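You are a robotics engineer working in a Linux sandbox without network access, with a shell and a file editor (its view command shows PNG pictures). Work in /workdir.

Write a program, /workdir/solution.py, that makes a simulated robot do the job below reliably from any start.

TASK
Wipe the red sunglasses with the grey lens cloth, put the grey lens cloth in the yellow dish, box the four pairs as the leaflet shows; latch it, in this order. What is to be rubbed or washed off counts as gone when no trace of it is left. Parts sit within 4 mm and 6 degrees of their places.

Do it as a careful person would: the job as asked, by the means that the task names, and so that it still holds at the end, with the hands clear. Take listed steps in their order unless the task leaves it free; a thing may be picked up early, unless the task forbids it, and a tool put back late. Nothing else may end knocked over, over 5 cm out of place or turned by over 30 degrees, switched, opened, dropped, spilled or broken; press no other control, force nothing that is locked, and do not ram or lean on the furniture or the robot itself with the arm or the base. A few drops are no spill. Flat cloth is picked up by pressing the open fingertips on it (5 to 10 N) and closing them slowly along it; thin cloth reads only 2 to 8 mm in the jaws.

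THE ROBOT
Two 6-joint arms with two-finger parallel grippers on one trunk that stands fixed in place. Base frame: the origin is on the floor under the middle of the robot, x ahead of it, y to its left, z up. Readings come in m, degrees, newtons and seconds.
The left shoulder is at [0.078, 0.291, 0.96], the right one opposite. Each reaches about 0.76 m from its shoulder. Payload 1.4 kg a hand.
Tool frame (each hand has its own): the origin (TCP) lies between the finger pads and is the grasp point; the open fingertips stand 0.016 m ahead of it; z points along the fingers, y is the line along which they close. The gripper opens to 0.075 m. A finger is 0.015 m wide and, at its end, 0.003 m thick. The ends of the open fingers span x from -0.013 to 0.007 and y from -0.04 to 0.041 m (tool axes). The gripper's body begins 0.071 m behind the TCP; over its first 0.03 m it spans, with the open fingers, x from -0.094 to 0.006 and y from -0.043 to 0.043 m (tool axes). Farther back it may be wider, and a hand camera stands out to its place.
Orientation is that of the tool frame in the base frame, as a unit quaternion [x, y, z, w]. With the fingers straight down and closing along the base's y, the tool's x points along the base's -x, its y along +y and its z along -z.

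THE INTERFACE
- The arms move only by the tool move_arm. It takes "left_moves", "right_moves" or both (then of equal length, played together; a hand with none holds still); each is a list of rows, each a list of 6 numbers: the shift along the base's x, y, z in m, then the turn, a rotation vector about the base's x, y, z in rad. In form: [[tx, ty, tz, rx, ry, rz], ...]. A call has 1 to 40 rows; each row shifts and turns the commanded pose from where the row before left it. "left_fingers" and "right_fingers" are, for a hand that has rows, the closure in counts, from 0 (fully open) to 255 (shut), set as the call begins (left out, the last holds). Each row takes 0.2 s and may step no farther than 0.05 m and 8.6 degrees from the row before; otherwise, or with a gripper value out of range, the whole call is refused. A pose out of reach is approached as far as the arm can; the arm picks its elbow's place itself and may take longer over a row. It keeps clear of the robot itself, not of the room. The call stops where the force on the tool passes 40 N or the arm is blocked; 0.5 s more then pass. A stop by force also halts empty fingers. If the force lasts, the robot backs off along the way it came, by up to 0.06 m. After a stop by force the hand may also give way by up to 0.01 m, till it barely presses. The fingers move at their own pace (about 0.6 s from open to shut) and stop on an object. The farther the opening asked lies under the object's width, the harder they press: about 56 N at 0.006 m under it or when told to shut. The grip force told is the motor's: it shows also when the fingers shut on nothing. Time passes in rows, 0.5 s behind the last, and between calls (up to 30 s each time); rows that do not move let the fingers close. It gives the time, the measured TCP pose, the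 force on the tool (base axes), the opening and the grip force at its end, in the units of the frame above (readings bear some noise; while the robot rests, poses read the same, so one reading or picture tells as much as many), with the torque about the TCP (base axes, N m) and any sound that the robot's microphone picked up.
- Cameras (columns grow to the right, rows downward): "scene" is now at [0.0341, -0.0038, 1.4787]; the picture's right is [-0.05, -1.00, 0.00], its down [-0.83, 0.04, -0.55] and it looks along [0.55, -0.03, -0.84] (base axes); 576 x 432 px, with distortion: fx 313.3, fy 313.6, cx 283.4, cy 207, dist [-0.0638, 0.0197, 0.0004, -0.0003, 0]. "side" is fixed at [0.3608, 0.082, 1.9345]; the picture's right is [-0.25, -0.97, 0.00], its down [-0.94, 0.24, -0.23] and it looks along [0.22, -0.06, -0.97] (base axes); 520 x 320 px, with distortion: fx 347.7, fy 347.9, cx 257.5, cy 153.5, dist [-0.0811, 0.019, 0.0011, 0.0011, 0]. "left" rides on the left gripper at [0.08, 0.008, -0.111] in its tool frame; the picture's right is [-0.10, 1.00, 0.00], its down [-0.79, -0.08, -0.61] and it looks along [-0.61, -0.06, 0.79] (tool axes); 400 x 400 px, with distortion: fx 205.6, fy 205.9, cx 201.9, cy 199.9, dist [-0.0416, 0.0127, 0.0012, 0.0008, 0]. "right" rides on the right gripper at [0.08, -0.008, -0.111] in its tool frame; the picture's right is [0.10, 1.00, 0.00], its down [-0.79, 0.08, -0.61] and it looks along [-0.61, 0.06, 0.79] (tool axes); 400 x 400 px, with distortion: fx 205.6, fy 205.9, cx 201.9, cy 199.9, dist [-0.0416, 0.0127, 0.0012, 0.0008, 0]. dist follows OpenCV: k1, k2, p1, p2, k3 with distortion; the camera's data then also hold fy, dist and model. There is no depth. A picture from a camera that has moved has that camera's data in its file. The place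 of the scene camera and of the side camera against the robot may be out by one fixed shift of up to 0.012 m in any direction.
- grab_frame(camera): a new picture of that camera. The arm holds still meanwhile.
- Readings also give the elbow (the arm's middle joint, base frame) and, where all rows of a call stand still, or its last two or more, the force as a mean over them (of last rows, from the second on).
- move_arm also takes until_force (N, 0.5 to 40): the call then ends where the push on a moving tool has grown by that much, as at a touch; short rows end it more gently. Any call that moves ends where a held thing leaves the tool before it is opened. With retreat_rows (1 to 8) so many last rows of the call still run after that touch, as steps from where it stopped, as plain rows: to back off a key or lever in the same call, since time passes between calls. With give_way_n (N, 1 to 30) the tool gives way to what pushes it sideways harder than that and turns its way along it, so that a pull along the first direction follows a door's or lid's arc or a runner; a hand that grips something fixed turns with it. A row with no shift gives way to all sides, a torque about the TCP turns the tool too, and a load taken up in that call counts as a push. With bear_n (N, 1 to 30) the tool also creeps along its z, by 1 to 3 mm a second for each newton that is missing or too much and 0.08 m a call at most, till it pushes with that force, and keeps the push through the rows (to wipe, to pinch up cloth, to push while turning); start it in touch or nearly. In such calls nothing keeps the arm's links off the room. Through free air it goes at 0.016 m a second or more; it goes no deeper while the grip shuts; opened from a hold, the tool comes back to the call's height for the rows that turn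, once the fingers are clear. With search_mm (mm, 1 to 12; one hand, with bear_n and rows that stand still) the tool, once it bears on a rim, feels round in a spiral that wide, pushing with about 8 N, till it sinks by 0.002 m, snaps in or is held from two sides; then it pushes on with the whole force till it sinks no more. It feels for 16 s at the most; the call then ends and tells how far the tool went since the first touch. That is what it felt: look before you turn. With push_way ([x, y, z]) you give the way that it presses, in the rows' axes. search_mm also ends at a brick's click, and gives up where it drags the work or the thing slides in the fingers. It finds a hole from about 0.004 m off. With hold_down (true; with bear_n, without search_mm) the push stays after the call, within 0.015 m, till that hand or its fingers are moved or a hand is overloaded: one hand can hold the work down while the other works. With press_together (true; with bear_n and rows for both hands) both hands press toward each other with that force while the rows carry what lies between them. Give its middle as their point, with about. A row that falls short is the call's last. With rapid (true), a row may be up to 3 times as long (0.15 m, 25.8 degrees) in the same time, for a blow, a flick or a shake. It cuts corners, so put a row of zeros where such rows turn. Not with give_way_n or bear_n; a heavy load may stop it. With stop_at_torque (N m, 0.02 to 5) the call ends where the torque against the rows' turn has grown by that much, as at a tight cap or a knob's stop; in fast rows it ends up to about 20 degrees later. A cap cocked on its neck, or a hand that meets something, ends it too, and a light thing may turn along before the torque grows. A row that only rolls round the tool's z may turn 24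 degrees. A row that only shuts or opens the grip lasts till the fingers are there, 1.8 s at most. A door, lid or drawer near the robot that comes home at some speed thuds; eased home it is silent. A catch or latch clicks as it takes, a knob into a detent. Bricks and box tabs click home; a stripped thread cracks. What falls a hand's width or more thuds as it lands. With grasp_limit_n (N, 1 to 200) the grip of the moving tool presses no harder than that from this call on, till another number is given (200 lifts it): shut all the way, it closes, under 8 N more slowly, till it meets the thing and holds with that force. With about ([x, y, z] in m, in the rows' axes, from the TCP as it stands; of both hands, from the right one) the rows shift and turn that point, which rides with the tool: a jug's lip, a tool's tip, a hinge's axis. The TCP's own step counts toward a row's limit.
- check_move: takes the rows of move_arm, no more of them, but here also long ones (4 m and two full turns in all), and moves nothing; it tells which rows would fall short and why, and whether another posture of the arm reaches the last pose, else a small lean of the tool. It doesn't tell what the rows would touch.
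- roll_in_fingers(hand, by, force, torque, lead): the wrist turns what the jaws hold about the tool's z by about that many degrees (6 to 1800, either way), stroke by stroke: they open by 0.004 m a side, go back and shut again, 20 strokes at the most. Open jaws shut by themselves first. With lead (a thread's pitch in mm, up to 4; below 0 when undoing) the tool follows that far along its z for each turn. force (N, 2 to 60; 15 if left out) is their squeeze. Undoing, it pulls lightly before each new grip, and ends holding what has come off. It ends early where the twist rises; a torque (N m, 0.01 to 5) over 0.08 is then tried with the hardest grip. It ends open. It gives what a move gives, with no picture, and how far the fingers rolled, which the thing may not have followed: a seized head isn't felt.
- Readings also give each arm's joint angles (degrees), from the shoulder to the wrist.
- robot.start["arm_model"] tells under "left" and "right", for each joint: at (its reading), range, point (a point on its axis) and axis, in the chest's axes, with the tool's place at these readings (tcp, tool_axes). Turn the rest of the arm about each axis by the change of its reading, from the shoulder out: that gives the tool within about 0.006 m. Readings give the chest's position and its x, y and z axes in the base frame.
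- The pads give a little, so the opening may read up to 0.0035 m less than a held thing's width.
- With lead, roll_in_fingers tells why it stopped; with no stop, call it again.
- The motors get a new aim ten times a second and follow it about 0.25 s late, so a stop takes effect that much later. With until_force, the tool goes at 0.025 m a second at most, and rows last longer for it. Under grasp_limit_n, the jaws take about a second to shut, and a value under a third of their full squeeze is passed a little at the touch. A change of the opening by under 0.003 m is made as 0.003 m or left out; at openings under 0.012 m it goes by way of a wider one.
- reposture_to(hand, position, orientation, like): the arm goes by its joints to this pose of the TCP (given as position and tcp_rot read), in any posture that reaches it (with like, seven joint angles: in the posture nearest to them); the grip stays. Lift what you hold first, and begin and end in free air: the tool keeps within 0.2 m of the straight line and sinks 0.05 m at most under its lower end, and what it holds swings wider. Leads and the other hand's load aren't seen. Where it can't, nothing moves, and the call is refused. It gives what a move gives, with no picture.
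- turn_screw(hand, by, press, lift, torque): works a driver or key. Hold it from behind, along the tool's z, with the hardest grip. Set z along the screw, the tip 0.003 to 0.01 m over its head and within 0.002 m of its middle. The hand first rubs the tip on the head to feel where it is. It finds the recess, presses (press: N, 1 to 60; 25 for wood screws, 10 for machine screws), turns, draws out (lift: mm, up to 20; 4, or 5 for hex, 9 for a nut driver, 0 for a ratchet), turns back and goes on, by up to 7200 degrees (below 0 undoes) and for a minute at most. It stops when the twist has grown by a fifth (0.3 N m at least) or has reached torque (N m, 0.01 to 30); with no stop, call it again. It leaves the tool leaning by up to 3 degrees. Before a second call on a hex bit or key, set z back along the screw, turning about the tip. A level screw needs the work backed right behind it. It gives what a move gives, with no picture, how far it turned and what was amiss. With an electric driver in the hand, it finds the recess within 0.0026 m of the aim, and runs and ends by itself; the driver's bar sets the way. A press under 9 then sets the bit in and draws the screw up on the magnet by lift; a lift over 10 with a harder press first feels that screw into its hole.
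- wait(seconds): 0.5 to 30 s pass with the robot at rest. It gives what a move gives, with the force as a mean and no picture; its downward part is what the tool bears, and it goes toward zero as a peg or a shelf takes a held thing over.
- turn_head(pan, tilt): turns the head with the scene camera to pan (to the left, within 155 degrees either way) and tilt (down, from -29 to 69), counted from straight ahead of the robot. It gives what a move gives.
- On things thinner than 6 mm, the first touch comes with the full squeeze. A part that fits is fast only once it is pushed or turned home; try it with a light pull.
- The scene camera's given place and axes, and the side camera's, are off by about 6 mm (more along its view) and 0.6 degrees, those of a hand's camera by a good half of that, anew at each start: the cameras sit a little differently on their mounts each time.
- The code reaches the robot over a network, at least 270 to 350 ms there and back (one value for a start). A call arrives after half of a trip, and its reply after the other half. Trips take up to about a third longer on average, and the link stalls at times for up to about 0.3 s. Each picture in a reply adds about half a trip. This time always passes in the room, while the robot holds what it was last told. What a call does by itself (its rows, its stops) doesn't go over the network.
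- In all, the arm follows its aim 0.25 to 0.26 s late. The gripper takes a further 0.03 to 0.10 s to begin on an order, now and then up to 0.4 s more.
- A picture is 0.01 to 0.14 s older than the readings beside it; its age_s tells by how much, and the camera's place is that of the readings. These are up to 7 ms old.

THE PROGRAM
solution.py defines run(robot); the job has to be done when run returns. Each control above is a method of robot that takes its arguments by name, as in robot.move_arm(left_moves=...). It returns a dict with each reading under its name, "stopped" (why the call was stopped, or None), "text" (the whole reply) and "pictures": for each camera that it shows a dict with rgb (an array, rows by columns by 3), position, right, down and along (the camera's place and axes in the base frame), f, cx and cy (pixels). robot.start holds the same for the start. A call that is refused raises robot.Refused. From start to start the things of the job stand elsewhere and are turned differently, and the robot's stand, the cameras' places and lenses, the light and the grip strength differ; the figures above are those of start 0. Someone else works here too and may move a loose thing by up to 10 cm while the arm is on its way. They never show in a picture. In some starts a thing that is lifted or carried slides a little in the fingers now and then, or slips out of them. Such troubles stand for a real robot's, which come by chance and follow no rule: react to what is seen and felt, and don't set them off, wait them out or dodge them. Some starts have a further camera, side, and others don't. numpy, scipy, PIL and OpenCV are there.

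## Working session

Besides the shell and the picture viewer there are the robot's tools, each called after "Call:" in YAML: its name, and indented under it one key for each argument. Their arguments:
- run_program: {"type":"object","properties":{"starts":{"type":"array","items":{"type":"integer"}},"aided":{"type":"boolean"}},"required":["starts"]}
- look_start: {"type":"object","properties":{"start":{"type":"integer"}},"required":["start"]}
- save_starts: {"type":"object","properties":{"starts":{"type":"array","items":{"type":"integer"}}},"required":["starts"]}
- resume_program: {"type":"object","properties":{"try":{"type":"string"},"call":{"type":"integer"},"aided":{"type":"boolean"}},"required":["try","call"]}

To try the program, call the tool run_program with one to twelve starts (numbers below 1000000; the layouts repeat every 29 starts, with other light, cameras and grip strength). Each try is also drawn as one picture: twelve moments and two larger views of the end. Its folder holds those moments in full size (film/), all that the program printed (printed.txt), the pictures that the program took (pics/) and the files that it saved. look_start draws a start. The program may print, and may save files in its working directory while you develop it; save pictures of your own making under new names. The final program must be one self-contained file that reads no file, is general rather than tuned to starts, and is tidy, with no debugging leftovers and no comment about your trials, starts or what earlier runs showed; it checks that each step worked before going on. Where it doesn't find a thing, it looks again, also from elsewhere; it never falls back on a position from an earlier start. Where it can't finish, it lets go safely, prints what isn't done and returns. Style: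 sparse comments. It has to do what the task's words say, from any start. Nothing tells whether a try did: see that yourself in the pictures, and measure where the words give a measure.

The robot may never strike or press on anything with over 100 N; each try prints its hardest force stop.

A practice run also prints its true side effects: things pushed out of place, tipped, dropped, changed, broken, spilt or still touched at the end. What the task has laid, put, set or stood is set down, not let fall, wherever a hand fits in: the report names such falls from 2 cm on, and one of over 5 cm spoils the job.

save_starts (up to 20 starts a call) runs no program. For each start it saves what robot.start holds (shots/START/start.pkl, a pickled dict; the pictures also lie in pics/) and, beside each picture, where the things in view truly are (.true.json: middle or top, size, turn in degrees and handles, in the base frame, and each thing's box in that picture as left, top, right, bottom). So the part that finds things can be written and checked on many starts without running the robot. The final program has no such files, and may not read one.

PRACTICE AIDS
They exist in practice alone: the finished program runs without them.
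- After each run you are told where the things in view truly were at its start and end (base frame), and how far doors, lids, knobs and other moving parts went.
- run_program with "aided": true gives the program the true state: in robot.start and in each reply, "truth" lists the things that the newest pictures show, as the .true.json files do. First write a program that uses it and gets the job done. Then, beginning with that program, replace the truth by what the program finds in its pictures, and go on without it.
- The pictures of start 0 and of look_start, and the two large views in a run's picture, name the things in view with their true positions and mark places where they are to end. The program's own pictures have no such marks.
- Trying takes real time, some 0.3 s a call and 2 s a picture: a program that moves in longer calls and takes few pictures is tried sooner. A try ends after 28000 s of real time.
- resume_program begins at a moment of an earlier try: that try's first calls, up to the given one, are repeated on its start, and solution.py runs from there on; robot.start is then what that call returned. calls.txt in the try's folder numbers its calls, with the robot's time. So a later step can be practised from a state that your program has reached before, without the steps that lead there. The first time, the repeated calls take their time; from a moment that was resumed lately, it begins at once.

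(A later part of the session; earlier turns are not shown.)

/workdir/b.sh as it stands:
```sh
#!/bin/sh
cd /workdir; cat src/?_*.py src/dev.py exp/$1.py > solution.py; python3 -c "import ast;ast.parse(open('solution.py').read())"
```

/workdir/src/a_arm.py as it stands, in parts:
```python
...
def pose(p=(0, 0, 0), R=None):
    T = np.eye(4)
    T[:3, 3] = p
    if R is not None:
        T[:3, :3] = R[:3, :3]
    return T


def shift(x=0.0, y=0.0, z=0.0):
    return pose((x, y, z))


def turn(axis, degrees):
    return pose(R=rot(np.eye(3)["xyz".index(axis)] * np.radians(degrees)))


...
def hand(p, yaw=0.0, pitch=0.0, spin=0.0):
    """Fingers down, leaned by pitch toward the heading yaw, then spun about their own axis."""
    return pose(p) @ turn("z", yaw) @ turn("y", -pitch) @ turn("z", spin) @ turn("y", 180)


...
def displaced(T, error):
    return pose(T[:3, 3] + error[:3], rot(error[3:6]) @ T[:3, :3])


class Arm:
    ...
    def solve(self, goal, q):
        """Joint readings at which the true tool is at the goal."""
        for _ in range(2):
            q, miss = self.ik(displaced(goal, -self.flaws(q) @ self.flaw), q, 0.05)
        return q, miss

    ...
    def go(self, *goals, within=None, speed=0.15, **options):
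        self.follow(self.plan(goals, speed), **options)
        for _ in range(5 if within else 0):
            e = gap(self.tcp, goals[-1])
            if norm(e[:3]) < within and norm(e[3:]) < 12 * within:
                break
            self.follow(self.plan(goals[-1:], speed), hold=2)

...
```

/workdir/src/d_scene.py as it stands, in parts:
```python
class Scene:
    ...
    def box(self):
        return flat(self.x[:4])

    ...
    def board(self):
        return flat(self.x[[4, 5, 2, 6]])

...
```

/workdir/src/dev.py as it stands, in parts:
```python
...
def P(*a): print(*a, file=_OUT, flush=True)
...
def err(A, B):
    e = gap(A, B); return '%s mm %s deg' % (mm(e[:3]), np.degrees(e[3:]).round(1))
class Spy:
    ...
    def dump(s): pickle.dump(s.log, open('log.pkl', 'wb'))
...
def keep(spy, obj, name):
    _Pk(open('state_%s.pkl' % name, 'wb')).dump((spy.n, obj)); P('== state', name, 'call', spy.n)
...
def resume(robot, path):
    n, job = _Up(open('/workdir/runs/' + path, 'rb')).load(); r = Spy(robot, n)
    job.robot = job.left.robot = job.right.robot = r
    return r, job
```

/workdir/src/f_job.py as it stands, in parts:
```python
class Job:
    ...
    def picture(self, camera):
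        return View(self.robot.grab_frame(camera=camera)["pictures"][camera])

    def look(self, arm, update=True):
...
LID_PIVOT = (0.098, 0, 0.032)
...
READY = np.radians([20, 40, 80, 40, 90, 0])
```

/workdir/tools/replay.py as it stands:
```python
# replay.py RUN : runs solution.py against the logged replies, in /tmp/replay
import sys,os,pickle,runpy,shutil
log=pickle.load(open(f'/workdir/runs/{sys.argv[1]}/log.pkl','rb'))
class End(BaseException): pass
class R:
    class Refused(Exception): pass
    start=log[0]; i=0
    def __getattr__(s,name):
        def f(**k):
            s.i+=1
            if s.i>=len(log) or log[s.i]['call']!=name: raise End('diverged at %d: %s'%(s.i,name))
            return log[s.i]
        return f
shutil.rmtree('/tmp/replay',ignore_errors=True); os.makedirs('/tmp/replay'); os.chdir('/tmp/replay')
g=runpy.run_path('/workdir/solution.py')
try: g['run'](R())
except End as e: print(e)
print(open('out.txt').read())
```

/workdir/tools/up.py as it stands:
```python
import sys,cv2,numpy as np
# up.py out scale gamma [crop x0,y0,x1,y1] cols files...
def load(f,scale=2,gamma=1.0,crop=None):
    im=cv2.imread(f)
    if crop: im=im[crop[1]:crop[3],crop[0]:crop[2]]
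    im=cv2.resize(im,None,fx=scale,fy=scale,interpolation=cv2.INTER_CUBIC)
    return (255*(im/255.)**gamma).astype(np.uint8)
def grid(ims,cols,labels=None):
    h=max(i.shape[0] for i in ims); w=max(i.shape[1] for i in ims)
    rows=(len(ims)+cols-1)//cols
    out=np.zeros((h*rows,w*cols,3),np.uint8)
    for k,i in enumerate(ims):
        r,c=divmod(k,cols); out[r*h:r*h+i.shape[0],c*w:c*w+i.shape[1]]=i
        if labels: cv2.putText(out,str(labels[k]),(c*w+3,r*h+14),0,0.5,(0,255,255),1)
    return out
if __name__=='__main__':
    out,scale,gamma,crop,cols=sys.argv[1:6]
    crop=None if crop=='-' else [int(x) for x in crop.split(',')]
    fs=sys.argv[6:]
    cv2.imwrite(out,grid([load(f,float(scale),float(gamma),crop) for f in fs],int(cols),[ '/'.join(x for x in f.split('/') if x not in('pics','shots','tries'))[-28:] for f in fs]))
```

```bash
cd /workdir && grep -v " scene \| spot \|^mount\|^     " runs/025_start13/out.txt | cut -c1-190
```

```text
tilt 13
37 held 53/0.59 green rel box [ -21.7 -170.1   90.9] [ 0.4 -0.1  0.5] folds [83. 88.] | TRUE(0) [ -22. -170.  113.] yaw 1.0 tilt 1 folds [83.5, 88.5]
   in hand change [-0.2  0.5 -0.1] mm [-0.7  0.  -0.1] deg
above [ 1.  -0.  -0.3] mm [ 0.2 -0.3 -0.1] deg
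down [ 1.2 -0.   1.7] mm [ 0.2 -0.2  0. ] deg TRUE(0) [62.  0. 31.] yaw 0.0 tilt 14 folds [83.5, 88.5]
55 stowed 91/0.68 green rel box [66.8  0.   6.2] [ 0.1  0.3 -0.2] folds [82. 88.] | TRUE(0) [67.  0. 29.] yaw 0.0 tilt 0 folds [83.5, 88.5]
58 near 136/0.91 orange rel box [-63.6 365.    0.3] [ 0.   0.1 -0.1] folds [-1. -1.] | TRUE(0) [-64. 365.  22.] yaw 0.0 tilt 0 folds [0.0, 0.0]
grasp err [ 0.5 -0.1  1.1] mm [ 0.1 -0.2 -0.1] deg
width 0.0029
64 held 73/0.82 orange rel box [-63.1 365.4  53.6] [-0.3 -0.4  0.3] folds [-0. -1.] | TRUE(0) [-64. 365.  76.] yaw 1.0 tilt 1 folds [0.0, -0.0]
   in hand change [ 0.6 -0.3 -0.1] mm [ 0.   1.5 -0.6] deg
67 inspect 142/0.74 orange rel box [-173.1  -42.   359.8] [-52.8 -74.4 -42.6] folds [-0. -1.] | TRUE(0) [-181.  -22.  365.] yaw -61.0 tilt 88 folds [0.0, -0.0]
pushed [0.9 0.2 5.4] mm [ 0.2 -0.6 -0. ] deg [3.5 0.5 3.1] [1.  0.8 1.6]
71 inspect 123/0.68 orange rel box [-173.9  -42.   361.1] [-53.4 -76.8 -42. ] folds [ 0. 88.] | TRUE(0) [-183.  -22.  365.] yaw -62.0 tilt 89 folds [0.1, 88.5]
pushed [0.4 1.4 2.5] mm [ 0.2 -0.3  0.2] deg [0.  0.5 2.8] [-0.3  1.   0.9]
75 inspect 112/0.63 orange rel box [-175.   -41.3  359.2] [-54.  -77.7 -41.1] folds [83. 88.] | TRUE(0) [-183.  -22.  363.] yaw -62.0 tilt 89 folds [83.4, 88.5]
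== state folded_orange call 76
tilt 0
78 held 43/0.57 orange rel box [-21.3 170.3  91. ] [-1.  -0.5  0.6] folds [83. 88.] | TRUE(0) [-21. 171. 114.] yaw 1.0 tilt 4 folds [83.4, 88.5]
   in hand change [ 0.1 -0.1 -0.2] mm [ 0.7  0.  -0.3] deg
above [ 3.3 -1.2  4.1] mm [-0.4 -0.5  0.1] deg
down [-2.2 -1.6 -1. ] mm [0.1 0.3 0.2] deg TRUE(0) [20.  0. 29.] yaw 0.0 tilt 5 folds [83.3, 88.5]
94 stowed 123/0.78 orange rel box [21.2  0.6  6.2] [-0.2 -0.4  0.9] folds [83. 88.] | TRUE(0) [21.  0. 28.] yaw 1.0 tilt 0 folds [83.3, 88.5]
== state stowed_orange call 95
97 near 113/0.89 white rel box [ -60.7 -368.7    0. ] [ 0.   0.  -0.1] folds [-0. -0.] | TRUE(0) [ -61. -370.   23.] yaw 0.0 tilt 0 folds [0.0, 0.0]
grasp err [-0.8  0.  -1.2] mm [-0.1 -0.2 -0.1] deg
width 0.0031
103 held 51/0.61 white rel box [ -63.2 -368.    55.2] [ 0.3 -1.9 -0.5] folds [ 0. -0.] | TRUE(0) [ -65. -369.   79.] yaw 0.0 tilt 2 folds [0.1, 0.0]
   in hand change [1.9 0.8 0.7] mm [-0.3  2.6  0.6] deg
106 inspect 131/0.69 white rel box [-180.5   43.2  368.4] [ 51.6 -76.4  43.2] folds [-1. -1.] | TRUE(0) [-184.   26.  370.] yaw 62.0 tilt 88 folds [0.1, 0.0]
pushed [-1.2  1.1  1. ] mm [ 0.3  0.1 -0.2] deg [-0.7 -0.6  2.3] [ 0.7 -1.1  1.8]
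110 inspect 137/0.72 white rel box [-181.3   45.8  366.7] [ 52.1 -76.2  44.5] folds [-2. 88.] | TRUE(0) [-184.   26.  368.] yaw 62.0 tilt 88 folds [0.1, 88.5]
pushed [ 1.4 -0.4  5.3] mm [-1.1 -1.  -0. ] deg [ 3.7 -0.2  3.5] [ 0.1 -1.   1.1]
114 inspect 122/0.64 white rel box [-180.8   44.6  367.1] [ 51.5 -76.7  43.1] folds [83. 88.] | TRUE(0) [-186.   27.  369.] yaw 62.0 tilt 88 folds [83.5, 88.5]
== state folded_white call 115
tilt 0
117 held 48/0.59 white rel box [ -20.7 -170.2   93.6] [ 1.5 -0.2  0.6] folds [84. 90.] | TRUE(0) [ -22. -171.  117.] yaw 1.0 tilt 1 folds [83.5, 88.5]
   in hand change [-0.1  1.  -0.1] mm [-1.2 -0.  -0.3] deg
above [-0.2  0.2 -0.9] mm [-0.1  0.2  0. ] deg
down [0.3 0.7 0. ] mm [ 0.8  0.2 -0.1] deg TRUE(0) [-27.   2.  30.] yaw 1.0 tilt 0 folds [83.5, 88.5]
129 stowed 133/0.76 white rel box [-26.1   1.9   6.2] [ 0.1 -0.9  0.5] folds [83. 88.] | TRUE(0) [-27.   2.  29.] yaw 0.0 tilt 0 folds [83.5, 88.5]
== state stowed_white call 130
132 near 136/0.89 red rel box [-61.  194.5  -0.1] [0.  0.1 0.1] folds [0. 0.] | TRUE(0) [-61. 195.  23.] yaw 0.0 tilt 0 folds [0.0, 0.0]
grasp err [0.2 0.3 1. ] mm [ 0.   0.1 -0.1] deg
width 0.0029
137 held 67/0.81 red rel box [-58.7 195.1  52.6] [ 0.6 -3.8  1.5] folds [ 0. -0.] | TRUE(0) [-61. 195.  75.] yaw 2.0 tilt 4 folds [1.1, 0.0]
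   in hand change [ 0.3 -0.1  1.1] mm [-0.5  4.7 -1.2] deg
140 inspect 147/0.79 red rel box [-174.2  -44.5  367.3] [-53.9 -78.  -41.4] folds [ 1. -2.] | TRUE(0) [-183.  -26.  369.] yaw -61.0 tilt 91 folds [1.1, -0.0]
pushed [2.1 0.6 3.7] mm [ 0.6 -0.2 -0. ] deg [3.2 0.9 2.9] [-0.1  0.1  1.6]
144 inspect 136/0.76 red rel box [-176.5  -45.1  366. ] [-53.7 -78.3 -40.6] folds [ 1. 88.] | TRUE(0) [-185.  -27.  367.] yaw -62.0 tilt 91 folds [1.2, 88.5]
pushed [-0.9  1.7  1.1] mm [ 0.2 -0.3  0.3] deg [-1.1 -0.5  2.9] [0.5 0.  1. ]
148 inspect 140/0.78 red rel box [-175.7  -47.3  362.8] [-53.9 -77.7 -40.3] folds [83. 88.] | TRUE(0) [-184.  -27.  364.] yaw -62.0 tilt 91 folds [83.5, 88.5]
== state folded_red call 149
tilt 0
151 held 63/0.75 red rel box [-21.1 168.4  89.9] [-0.8 -0.3  0.1] folds [84. 88.] | TRUE(0) [-22. 168. 112.] yaw 0.0 tilt 1 folds [83.5, 88.5]
   in hand change [-0.   0.1  0.2] mm [1.1 0.  0. ] deg
above [-0.3  0.2 -0.2] mm [-0.1 -0.  -0.1] deg
down [-0.1 -0.   0.5] mm [-0.2 -0.1 -0.1] deg TRUE(0) [-73.  -1.  30.] yaw 0.0 tilt 1 folds [83.5, 88.5]
164 stowed 151/0.85 red rel box [-72.5  -1.4   6.1] [-0.1 -0.1  0.1] folds [83. 88.] | TRUE(0) [-72.  -1.  29.] yaw 0.0 tilt 0 folds [83.5, 88.5]
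== state stowed_red call 165
```

```bash
cd /workdir
cp -r src /tmp/src_1; d=runs/025_start13; python3 tools/up.py v/a.png 1.6 .7 - 2 $d/p0164_left.png $d/p0166_scene.png;  cat > /tmp/t.py <<'EOF'
import sys; sys.path.insert(0,'/workdir/tools')
from lib import *
seen={}
for f in glob.glob('shots/*/pics/*.true.json'):
    for t in json.load(open(f))['things']:
        if any(k in t['name'] for k in('lid','clasp','stud','latch','catch','bottle','cap','dish')): seen.setdefault(t['name'],t)
for t in seen.values(): print(t)
EOF
python3 /tmp/t.py
```

```text
{'name': 'dish', 'top': [0.686, 0.169, 0.754], 'size': [0.184, 0.154], 'yaw': -90.0}
{'name': 'brass clasp', 'centre': [0.63, -0.05, 0.991], 'handles': [[0.635, -0.05, 1.002]], 'moves': 'turns', 'axis': [0.0, 1.0, 0.0], 'pivot': [0.627, -0.05, 0.976], 'now': 90.0, 'shut_open': [0.0, 90.0], 'box': [293, 171, 298, 178]}
{'name': 'sunglasses box lid', 'centre': [0.623, -0.05, 0.877], 'handles': [[0.632, -0.09, 0.973]], 'moves': 'turns', 'axis': [0.0, 1.0, 0.0], 'pivot': [0.584, -0.05, 0.785], 'now': 100.0, 'shut_open': [0.0, 100.0], 'box': [279, 154, 299, 198]}
{'name': 'yellow dish', 'centre': [0.686, 0.219, 0.759], 'size': [0.19, 0.16, 0.018], 'yaw': -90.0, 'tilt': 0, 'foot_top_z': [0.75, 0.768], 'box': [183, 114, 233, 156]}
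```

View /workdir/v/a.png

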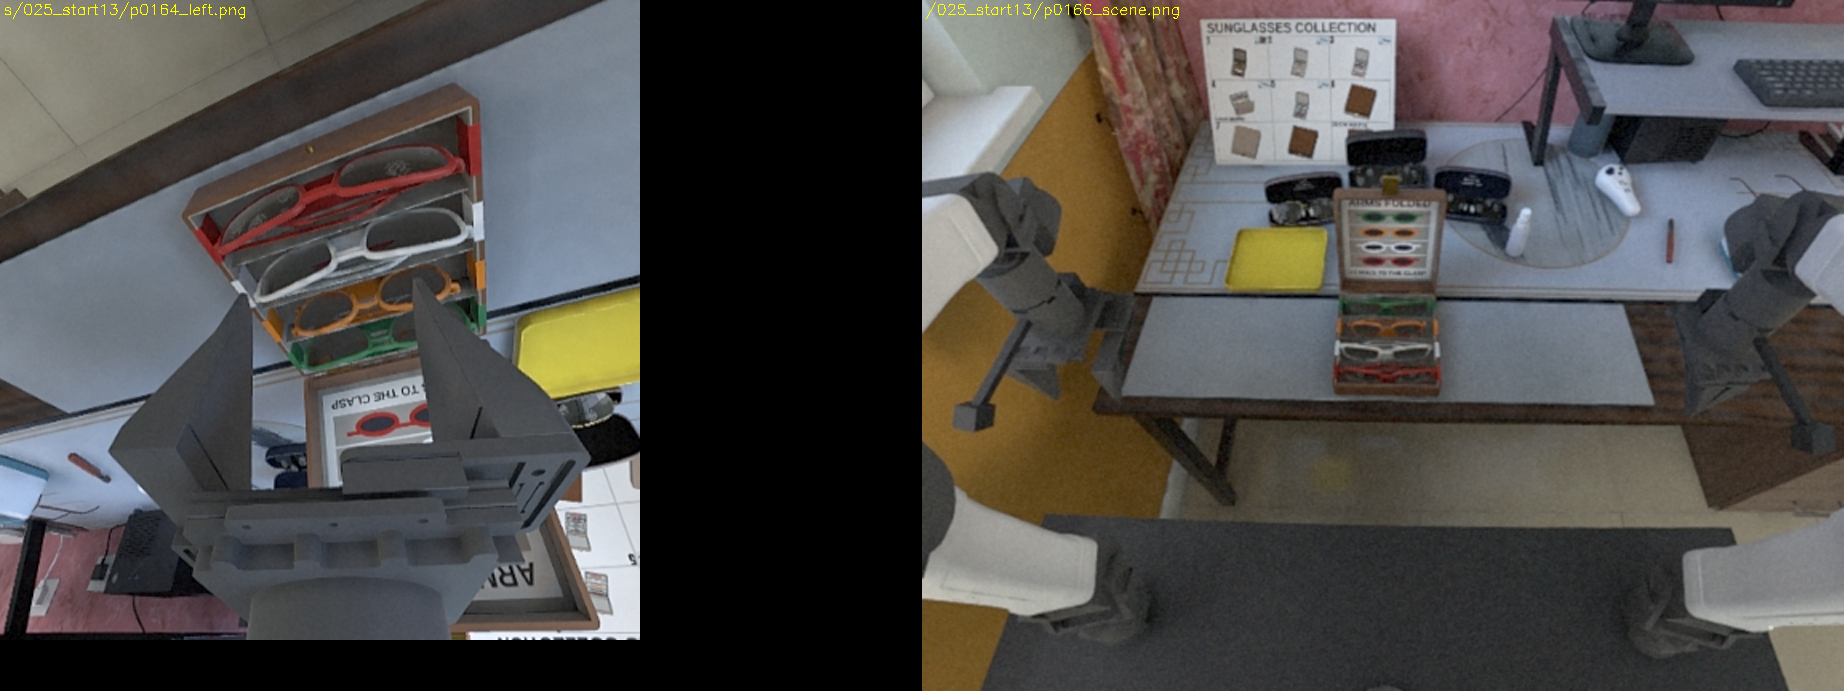

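```bash
cd /workdir && cat >> src/dev.py <<'EOF'
def lidtruth(job):
    t = job.robot.truth; n = job.robot.n
    return ' '.join('%s(%d) %s' % (k.split()[-1], t[k]['n'] - n, t[k].get('now', (t[k]['centre'], t[k].get('yaw'), t[k].get('tilt')))) for k in ('sunglasses box lid', 'brass clasp', 'sunglasses box', 'padded display board') if k in t)
EOF
cat > exp/t4.py <<'EOF'
def run(robot):
    r,J=resume(robot,'025_start13/state_stowed_red.pkl')
    try:
        A=J.right; s=-1
        def at(a,out=0.0):
            return J.scene.box@pose(LID_PIVOT)@turn('y',a)@shift(-.15,s*(.088+out),.0135)@turn('z',-s*0)@hand([0,0,0],-s*90,85)
        for a in(100,75,50,25,12): P(a,*[np.degrees(x).round(2) for x in A.solve(at(a),READY)])
        def at(a,out=0.0):
            L=J.scene.box@pose(LID_PIVOT)@turn('y',a)@shift(-.15,s*(.088+out),.0135)@hand([0,0,0],-s*90,85)
            return displaced(L,[0,0,0,0,0,s*.35])
        A.go(at(100,.06),width=.055,hold=5); J.look(A)
        A.go(at(100),speed=.05,within=.003); J.picture(A.side)
        for a in(92,84,76,68,60,50):
            A.go(at(a),speed=.05); J.picture('scene'); P(a,err(at(a),A.tcp),A.force,lidtruth(J))
        A.go(at(56),speed=.05); J.picture('scene'); P('back',A.force,lidtruth(J)); J.picture(A.side)
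        keep(r,J,'half')
    except Exception: P(traceback.format_exc())
    finally: r.dump()
EOF
./b.sh t4
```

```text
(no output)
```

Call:
resume_program:
  try: "025_start13"
  call: 165
  aided: true

```text
start 13: the program ran to its end; ended at 471 s after 24 calls; force stops 0; side effects: none; picture: runs/026_start13/film.png
truly, at the start (base frame, m): red sunglasses middle [0.426, 0.195, 0.776], turned -90.0 degrees; dish top [0.686, 0.219, 0.754], turned -90.0 degrees; green sunglasses middle [0.426, -0.195, 0.776], turned -90.0 degrees; orange sunglasses middle [0.423, 0.365, 0.775], turned -90.0 degrees; white sunglasses middle [0.426, -0.37, 0.776], turned -90.0 degrees; red sunglasses right temple middle [0.515, 0.27, 0.775], turned to 0.0 degrees (shut 88.0, open 0.0); orange sunglasses left temple middle [0.51, 0.301, 0.776], turned to 0.0 degrees (shut 84.0, open 0.0); red sunglasses left temple middle [0.515, 0.12, 0.775], turned to 0.0 degrees (shut 84.0, open 0.0); sunglasses box middle [0.487, 0.0, 0.769], turned -90.0 degrees; padded display board middle [0.487, 0.0, 0.751], turned -90.0 degrees; green sunglasses right temple middle [0.515, -0.12, 0.776], turned to 0.0 degrees (shut 88.0, open 0.0); orange sunglasses right temple middle [0.51, 0.429, 0.776], turned to 0.0 degrees (shut 88.0, open 0.0); brass clasp middle [0.63, 0.0, 0.991], turned to 90.0 degrees (shut 0.0, open 90.0); sunglasses box lid middle [0.623, 0.0, 0.877], turned to 100.0 degrees (shut 0.0, open 100.0); green sunglasses left temple middle [0.515, -0.27, 0.776], turned to 0.0 degrees (shut 84.0, open 0.0); white sunglasses right temple middle [0.515, -0.295, 0.775], turned to 0.0 degrees (shut 88.0, open 0.0)
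truly, at the end (base frame, m): red sunglasses middle [0.42, 0.003, 0.782], turned -86.0 degrees; dish top [0.686, 0.219, 0.754], turned -90.0 degrees; green sunglasses middle [0.558, 0.014, 0.782], turned -86.0 degrees; orange sunglasses middle [0.511, 0.012, 0.781], turned -84.0 degrees; white sunglasses middle [0.465, 0.009, 0.782], turned -86.0 degrees; sunglasses box lid middle [0.626, 0.019, 0.877], turned to 99.5 degrees (shut 0.0, open 100.0); orange sunglasses right temple middle [0.518, -0.004, 0.782], turned to 88.5 degrees (shut 88.0, open 0.0); white sunglasses right temple middle [0.473, 0.005, 0.781], turned to 88.5 degrees (shut 88.0, open 0.0); brass clasp middle [0.632, 0.02, 0.992], turned to 90.0 degrees (shut 0.0, open 90.0); white sunglasses left temple middle [0.48, 0.016, 0.781], turned to 83.5 degrees (shut 84.0, open 0.0); green sunglasses right temple middle [0.566, 0.009, 0.782], turned to 88.5 degrees (shut 88.0, open 0.0); orange sunglasses left temple middle [0.522, 0.029, 0.782], turned to 83.4 degrees (shut 84.0, open 0.0); red sunglasses right temple middle [0.428, -0.002, 0.781], turned to 88.5 degrees (shut 88.0, open 0.0); red sunglasses left temple middle [0.434, 0.009, 0.781], turned to 83.5 degrees (shut 84.0, open 0.0); green sunglasses left temple middle [0.572, 0.02, 0.782], turned to 83.5 degrees (shut 84.0, open 0.0); sunglasses box middle [0.491, 0.009, 0.769], turned -86.0 degrees
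truly, parts that move: red sunglasses right temple turns from 88 (shut) to 0 (open) degrees: 0 at the start, 0 to 88.5 on the way, 88.5 at the end; orange sunglasses left temple turns from 84 (shut) to 0 (open) degrees: 0 at the start, 0 to 83.5 on the way, 83.4 at the end; red sunglasses left temple turns from 84 (shut) to 0 (open) degrees: 0 at the start, 0 to 83.5 on the way, 83.5 at the end; green sunglasses right temple turns from 88 (shut) to 0 (open) degrees: 0 at the start, 0 to 88.5 on the way, 88.5 at the end; orange sunglasses right temple turns from 88 (shut) to 0 (open) degrees: 0 at the start, 0 to 88.5 on the way, 88.5 at the end; brass clasp turns from 0 (shut) to 90 (open) degrees: 90 at the start, 90 to 90 on the way, 90 at the end; sunglasses box lid turns from 0 (shut) to 100 (open) degrees: 100 at the start, 99.3 to 100 on the way, 99.5 at the end; green sunglasses left temple turns from 84 (shut) to 0 (open) degrees: 0 at the start, 0 to 83.5 on the way, 83.5 at the end
```

```bash
cd /workdir && cat runs/026_start13/out.txt | cut -c1-220; head -3 runs/025_start13/calls.txt | cut -c1-200; tail -2 runs/025_start13/calls.txt | cut -c1-200
```

```text
100 [  4.58 100.83  20.86 -37.8    4.86 115.14] 9.34
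75 [ 5.09 66.05 54.53  5.29  4.86 37.86] 0.83
50 [ 5.84 50.42 83.43  3.96  4.86  1.18] 0.32
25 [  6.78  44.48 107.68 -22.03   5.91 -16.71] 0.0
12 [  7.25  46.25 115.82 -36.33   7.34 -25.28] 0.0
167 scene 36/0.62 surprise [-0.7 -0.3 -2.1] [ 0.   0.5 -0. ] box [0.4889 0.0002 0.7565 0.003 ]
92 [ -1.1   3.  -11.2] mm [-0.3  0.6  0.3] deg [ 6.2  0.  -2.7] lid(0) 99.5 clasp(0) 90.0 box(0) ([0.491, 0.009, 0.769], -86.0, 0) board(0) ([0.487, 0.0, 0.751], -90.0, 0)
84 [-0.5 -1.6 -6.9] mm [-0.1  0.2 -0.1] deg [ 5.2  0.5 -2.5] lid(0) 99.5 clasp(0) 90.0 box(0) ([0.491, 0.009, 0.769], -86.0, 0) board(0) ([0.487, 0.0, 0.751], -90.0, 0)
76 [-1.7  3.7 -3.5] mm [-0.  -0.3  0.7] deg [ 6.1  0.4 -3.1] lid(0) 99.5 clasp(0) 90.0 box(0) ([0.491, 0.009, 0.769], -86.0, 0) board(0) ([0.487, 0.0, 0.751], -90.0, 0)
68 [ 0.3  0.8 -2.5] mm [0.1 1.  0.1] deg [ 5.7  0.1 -1. ] lid(0) 99.5 clasp(0) 90.0 box(0) ([0.491, 0.009, 0.769], -86.0, 0) board(0) ([0.487, 0.0, 0.751], -90.0, 0)
60 [-0.4 -1.  -0.8] mm [-0.   0.7  0.1] deg [ 4.5 -0.1 -2.5] lid(0) 99.5 clasp(0) 90.0 box(0) ([0.491, 0.009, 0.769], -86.0, 0) board(-2) ([0.487, 0.0, 0.751], -90.0, 0)
50 [-0.3  0.3 -1.2] mm [-0.   0.6  0.2] deg [ 4.2  1.1 -2.6] lid(0) 99.5 clasp(-2) 90.0 box(0) ([0.491, 0.009, 0.769], -86.0, 0) board(0) ([0.487, 0.0, 0.751], -90.0, 0)
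back [-4.6 -0.3  1.3] lid(0) 99.5 clasp(0) 90.0 box(0) ([0.491, 0.009, 0.769], -86.0, 0) board(-2) ([0.487, 0.0, 0.751], -90.0, 0)
== state half call 189
1 2.3 s move_arm
2 5.6 s move_arm
3 5.9 s grab_frame
165 435.3 s move_arm
166 435.6 s grab_frame
```

```bash
cd /workdir && d=runs/026_start13; ls $d; python3 tools/up.py v/a.png 1.3 .7 - 3 $(ls $d/p*right.png | head -2) $(ls $d/p*scene.png | head -1)
```

```text
calls.txt
f0167_scene.jpg
film
film.png
log.pkl
out.txt
p0167_right.png
p0174_right.png
p0176_scene.png
p0178_scene.png
p0180_scene.png
p0182_scene.png
p0184_scene.png
p0186_scene.png
p0188_scene.png
p0189_right.png
pics
printed.txt
solution.py
state_half.pkl
```

View /workdir/v/a.png

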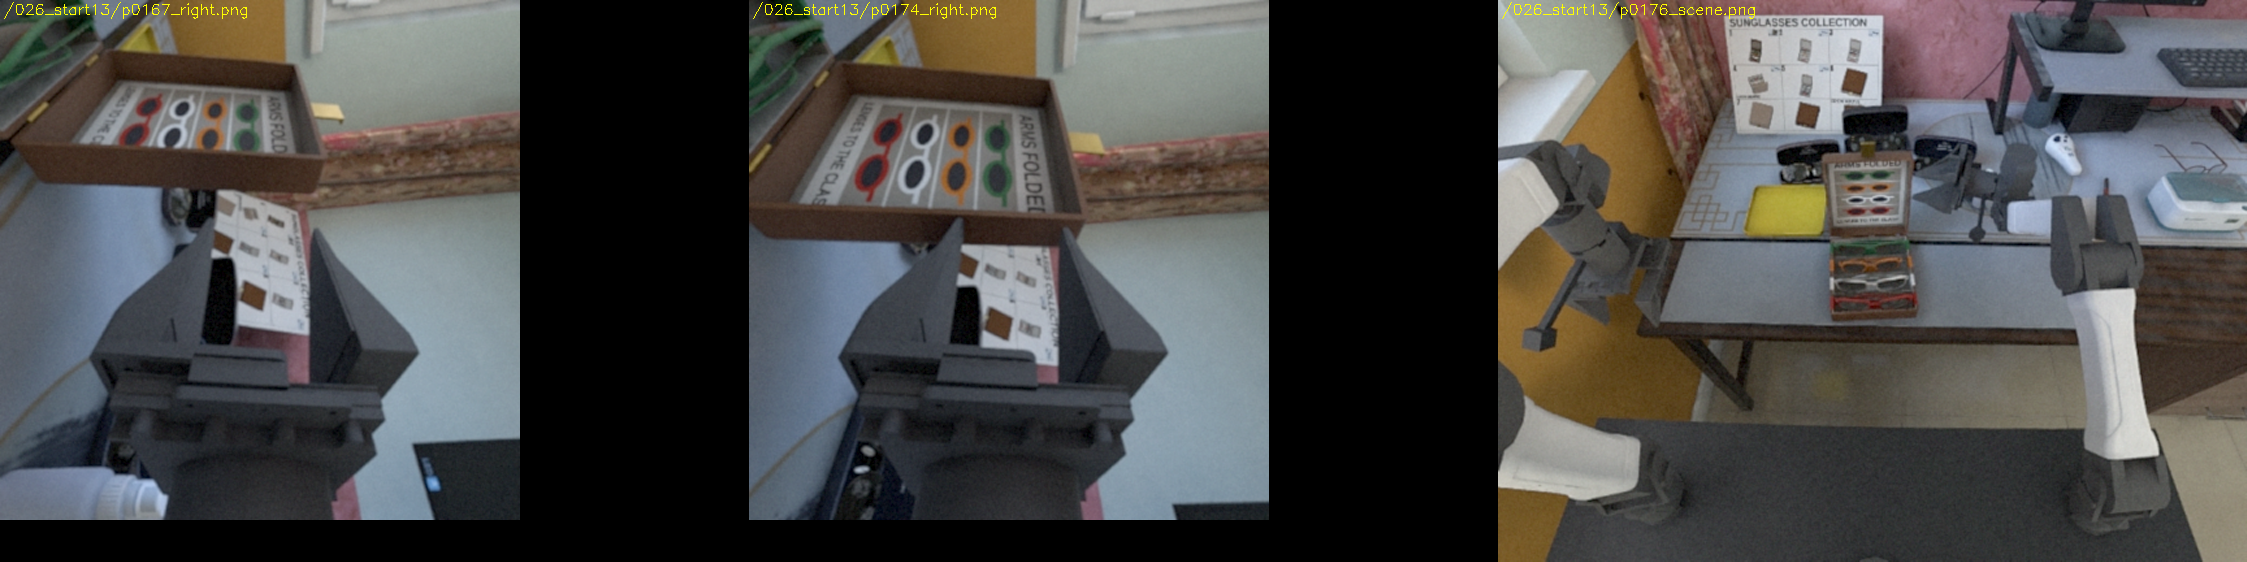

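```bash
cd /workdir && wc -l src/*.py exp/*.py && cat b.sh && cat src/a_arm.py
```

```text
  230 src/a_arm.py
  138 src/b_view.py
   68 src/c_models.py
  106 src/d_scene.py
   63 src/dev.py
  129 src/e_pair.py
  176 src/f_job.py
   24 exp/ctl.py
   29 exp/data2.py
   25 exp/map.py
   18 exp/pick.py
   16 exp/t1.py
   10 exp/t2.py
   10 exp/t3.py
   18 exp/t4.py
 1060 total
#!/bin/sh
cd /workdir; cat src/?_*.py src/dev.py exp/$1.py > solution.py; python3 -c "import ast;ast.parse(open('solution.py').read())"
import cv2
import numpy as np
from scipy import ndimage
from scipy.optimize import least_squares
from scipy.spatial.transform import Rotation

UP = np.array([0.0, 0.0, 1.0])
JOINTS = [0, 1, 3, 4, 5, 6]
OPEN = 0.075
WRIST = np.array([-0.0445, 0.0, -0.168])
STIFFNESS = np.array([80.0, 80.0, 80.0, 10.0, 10.0, 10.0])


class Failed(Exception):
    pass


def rot(v):
    return cv2.Rodrigues(np.asarray(v, float))[0]


def rotvec(R):
    return Rotation.from_matrix(R[:3, :3]).as_rotvec()


def pose(p=(0, 0, 0), R=None):
    T = np.eye(4)
    T[:3, 3] = p
    if R is not None:
        T[:3, :3] = R[:3, :3]
    return T


def shift(x=0.0, y=0.0, z=0.0):
    return pose((x, y, z))


def turn(axis, degrees):
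    return pose(R=rot(np.eye(3)["xyz".index(axis)] * np.radians(degrees)))


def inv(T):
    return pose(-T[:3, :3].T @ T[:3, 3], T[:3, :3].T)


def apply(T, points):
    return np.asarray(points, float) @ T[:3, :3].T + T[:3, 3]


def hand(p, yaw=0.0, pitch=0.0, spin=0.0):
    """Fingers down, leaned by pitch toward the heading yaw, then spun about their own axis."""
    return pose(p) @ turn("z", yaw) @ turn("y", -pitch) @ turn("z", spin) @ turn("y", 180)


def blend(A, B, s):
    return pose(A[:3, 3] + s * (B[:3, 3] - A[:3, 3]), rot(s * rotvec(B[:3, :3] @ A[:3, :3].T)) @ A[:3, :3])


def gap(A, B):
    """Shift and rotation vector that lead from pose A to pose B."""
    return np.r_[B[:3, 3] - A[:3, 3], rotvec(B[:3, :3] @ A[:3, :3].T)]


def norm(v):
    return float(np.linalg.norm(v))


def displaced(T, error):
    return pose(T[:3, 3] + error[:3], rot(error[3:6]) @ T[:3, :3])


class Arm:
    """One arm, commanded through its joints so that their friction can be led."""

    def __init__(self, robot, side):
        self.robot, self.side, self.sign = robot, side, 1 if side == "left" else -1
        self.other, self.mount, self.held = None, None, None
        model = robot.start["arm_model"][side]
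        chest = pose(robot.start["chest position"], np.array(robot.start["chest axes"]).T)
        self.points = apply(chest, model["point"])[JOINTS]
        axes = (np.array(model["axis"]) @ chest[:3, :3].T)[JOINTS]
        self.axes = axes / np.linalg.norm(axes, axis=1)[:, None]
        self.zero = np.radians(model["at"])[JOINTS]
        self.limits = np.radians(model["range"])[JOINTS]
        self.limits[2, 0] = np.radians(18)
        self.tool = chest @ pose(model["tcp"], Rotation.from_matrix(np.array(model["tool_axes"]).T).as_matrix())
        self.band = np.radians([[-0.4, -1.7, -1.0, -1.5, -1.1, -0.8], [0.4, 1.2, 1.1, 1.4, 1.1, 0.8]])
        self.way = np.zeros(6)
        self.read(robot.start)
        self.command, self.q_command = self.reading, self.ik(self.reading, self.q)[0]
        self.flaw = np.zeros(self.flaws(self.q).shape[1])

    def chain(self, q):
        T, points, axes = np.eye(4), [], []
        for p, a, angle in zip(self.points, self.axes, q - self.zero):
            points.append(apply(T, p))
            axes.append(T[:3, :3] @ a)
            R = rot(a * angle)
            T = T @ pose(p - R @ p, R)
        return T @ self.tool, np.array(points), np.array(axes)

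    def fk(self, q):
        return self.chain(q)[0]

    def jacobian(self, q):
        T, points, axes = self.chain(q)
        return T, np.r_[np.cross(axes, T[:3, 3] - points).T, axes.T]

    def ik(self, goal, q, margin=0.0):
        weight = np.array([1, 1, 1, 0.1, 0.1, 0.1])
        for _ in range(50):
            T, J = self.jacobian(q)
            e, J = gap(T, goal) * weight, J * weight[:, None]
            if norm(e) < 2e-5:
                break
            step = np.linalg.solve(J.T @ J + 1e-5 * np.eye(6), J.T @ e)
            q = np.clip(q + step * min(1, 0.3 / np.abs(step).max()), self.limits[:, 0] + margin, self.limits[:, 1] - margin)
        return q, norm(e)

    def flaws(self, q):
        """How each unknown error of the arm, of unit spread, moves the true tool off the read one."""
        T, J = self.jacobian(q)
        columns = [J * [0.015, 0.015, 0.02, 0.035, 0.035, 0.035], J * 0.006 * np.sin(2 * q), J * 0.006 * np.cos(2 * q)]
        for frame, length, angle in ((pose(self.points[0]), 0.006, 0.02), (T, 0.002, 0.008)):
            axes = frame[:3, :3]
            columns += [length * np.r_[axes, np.zeros((3, 3))], angle * np.r_[np.cross(axes.T, T[:3, 3] - frame[:3, 3]).T, axes]]
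        return np.concatenate(columns, axis=1)

    @property
    def tcp(self):
        return displaced(self.reading, self.flaws(self.q) @ self.flaw)

    def solve(self, goal, q):
        """Joint readings at which the true tool is at the goal."""
        for _ in range(2):
            q, miss = self.ik(displaced(goal, -self.flaws(q) @ self.flaw), q, 0.05)
        return q, miss

    def bulge(self, q):
        """Rim of the wrist motor's housing, in the tool frame."""
        T, points, _ = self.chain(q)
        out = unit(apply(inv(T), points[4]) - WRIST)
        angle = np.linspace(0, 2 * np.pi, 20)[:, None]
        return WRIST + 0.093 * out + 0.032 * (np.cos(angle) * UP + np.sin(angle) * np.cross(out, UP))

    def read(self, reply):
        side = self.side
        self.reading = pose(reply[side + "_position"], Rotation.from_quat(reply[side + "_tcp_rot"]).as_matrix())
        self.force = np.array(reply[side + "_contact_force"])
        self.width = reply[side + "_grip_width"]
        q = np.radians(reply[side + "_joint angles"])[JOINTS]
        T, J = self.jacobian(q)
        weight = np.array([8, 8, 8, 0.6, 0.6, 0.6])
        J = J * weight[:, None]
        self.q = q + np.linalg.solve(J.T @ J + np.eye(6), J.T @ (gap(T, self.reading) * weight))

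    def send(self, commands, hold=0, width=None, **options):
        rows = []
        for q in commands:
            goal = self.fk(q)
            step = gap(self.command, goal)
            n = int(max(norm(step[:3]) / 0.048, norm(step[3:]) / 0.145)) + 1
            rows += [(step / n).tolist()] * n
            self.command, self.q_command = goal, q
        rows += [[0.0] * 6] * hold
        if width is not None:
            options[self.side + "_fingers"] = int(round(255 * (1 - width / OPEN)))
        for i in range(0, len(rows), 40):
            reply = self.robot.move_arm(**{self.side + "_moves": rows[i:i + 40]}, **options)
            self.read(reply)
            self.other.read(reply)
            if reply["stopped"]:
                self.command, self.q_command, self.way = self.reading, self.q, np.zeros(6)
                break
        return reply

    def follow(self, path, hold=3, learn=True, **options):
        commands, last = [], self.q
        lead, run = self.q_command - self.q, np.zeros(6)
        for q in path:
            moving = np.abs(q - last) > np.radians(0.08)
            way = np.where(moving, np.sign(q - last), self.way)
            turned = way != self.way
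            run = np.where(turned, 0, run) + np.abs(q - last) * moving
            edge = np.where(way > 0, self.band[1], self.band[0])
            lead = np.where(turned | (run > np.radians(2)), 0.9 * edge, lead)
            self.way, last = way, np.where(moving, q, last)
            commands.append(np.clip(last + lead, self.limits[:, 0] + 0.02, self.limits[:, 1] - 0.02))
        reply = self.send(commands, hold, **options)
        if learn:
            for j in np.flatnonzero(run > np.radians(1)):
                k = int(self.way[j] > 0)
                lag = self.way[j] * np.clip(self.way[j] * (self.q_command[j] - self.q[j]), 0.002, 0.05)
                self.band[k, j] += 0.5 * (lag - self.band[k, j])
        return reply

    def plan(self, goals, speed):
        path, start, q = [], self.tcp, self.q
        for goal in goals:
            step = gap(start, goal)
            n = int(max(norm(step[:3]), 0.22 * norm(step[3:])) / (0.2 * speed)) + 1
            for s in np.arange(1, n + 1) / n:
                q, miss = self.solve(blend(start, goal, s), q)
                path.append(q)
            start = goal
            if miss > 0.003:
                raise Failed("the %s hand can't reach %s" % (self.side, goal[:3, 3].round(2)))
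        return path

    def go(self, *goals, within=None, speed=0.15, **options):
        self.follow(self.plan(goals, speed), **options)
        for _ in range(5 if within else 0):
            e = gap(self.tcp, goals[-1])
            if norm(e[:3]) < within and norm(e[3:]) < 12 * within:
                break
            self.follow(self.plan(goals[-1:], speed), hold=2)

    def grip(self, width, hold=3, **options):
        return self.send([], hold, width, **options)

    def load(self, force):
        """Joint lead that makes the tool push with this force."""
        return self.jacobian(self.q)[1][:3].T @ np.asarray(force, float) / STIFFNESS

    def push(self, force, rows=4, hold=2, **options):
        lead = self.load(force)
        way = np.clip(lead / 0.01, -1, 1)
        goal = self.q + lead + np.abs(way) * np.where(way > 0, self.band[1], self.band[0])
        self.way = np.zeros(6)
        return self.send(np.linspace(self.q_command, goal, rows + 1)[1:], hold, **options)
```

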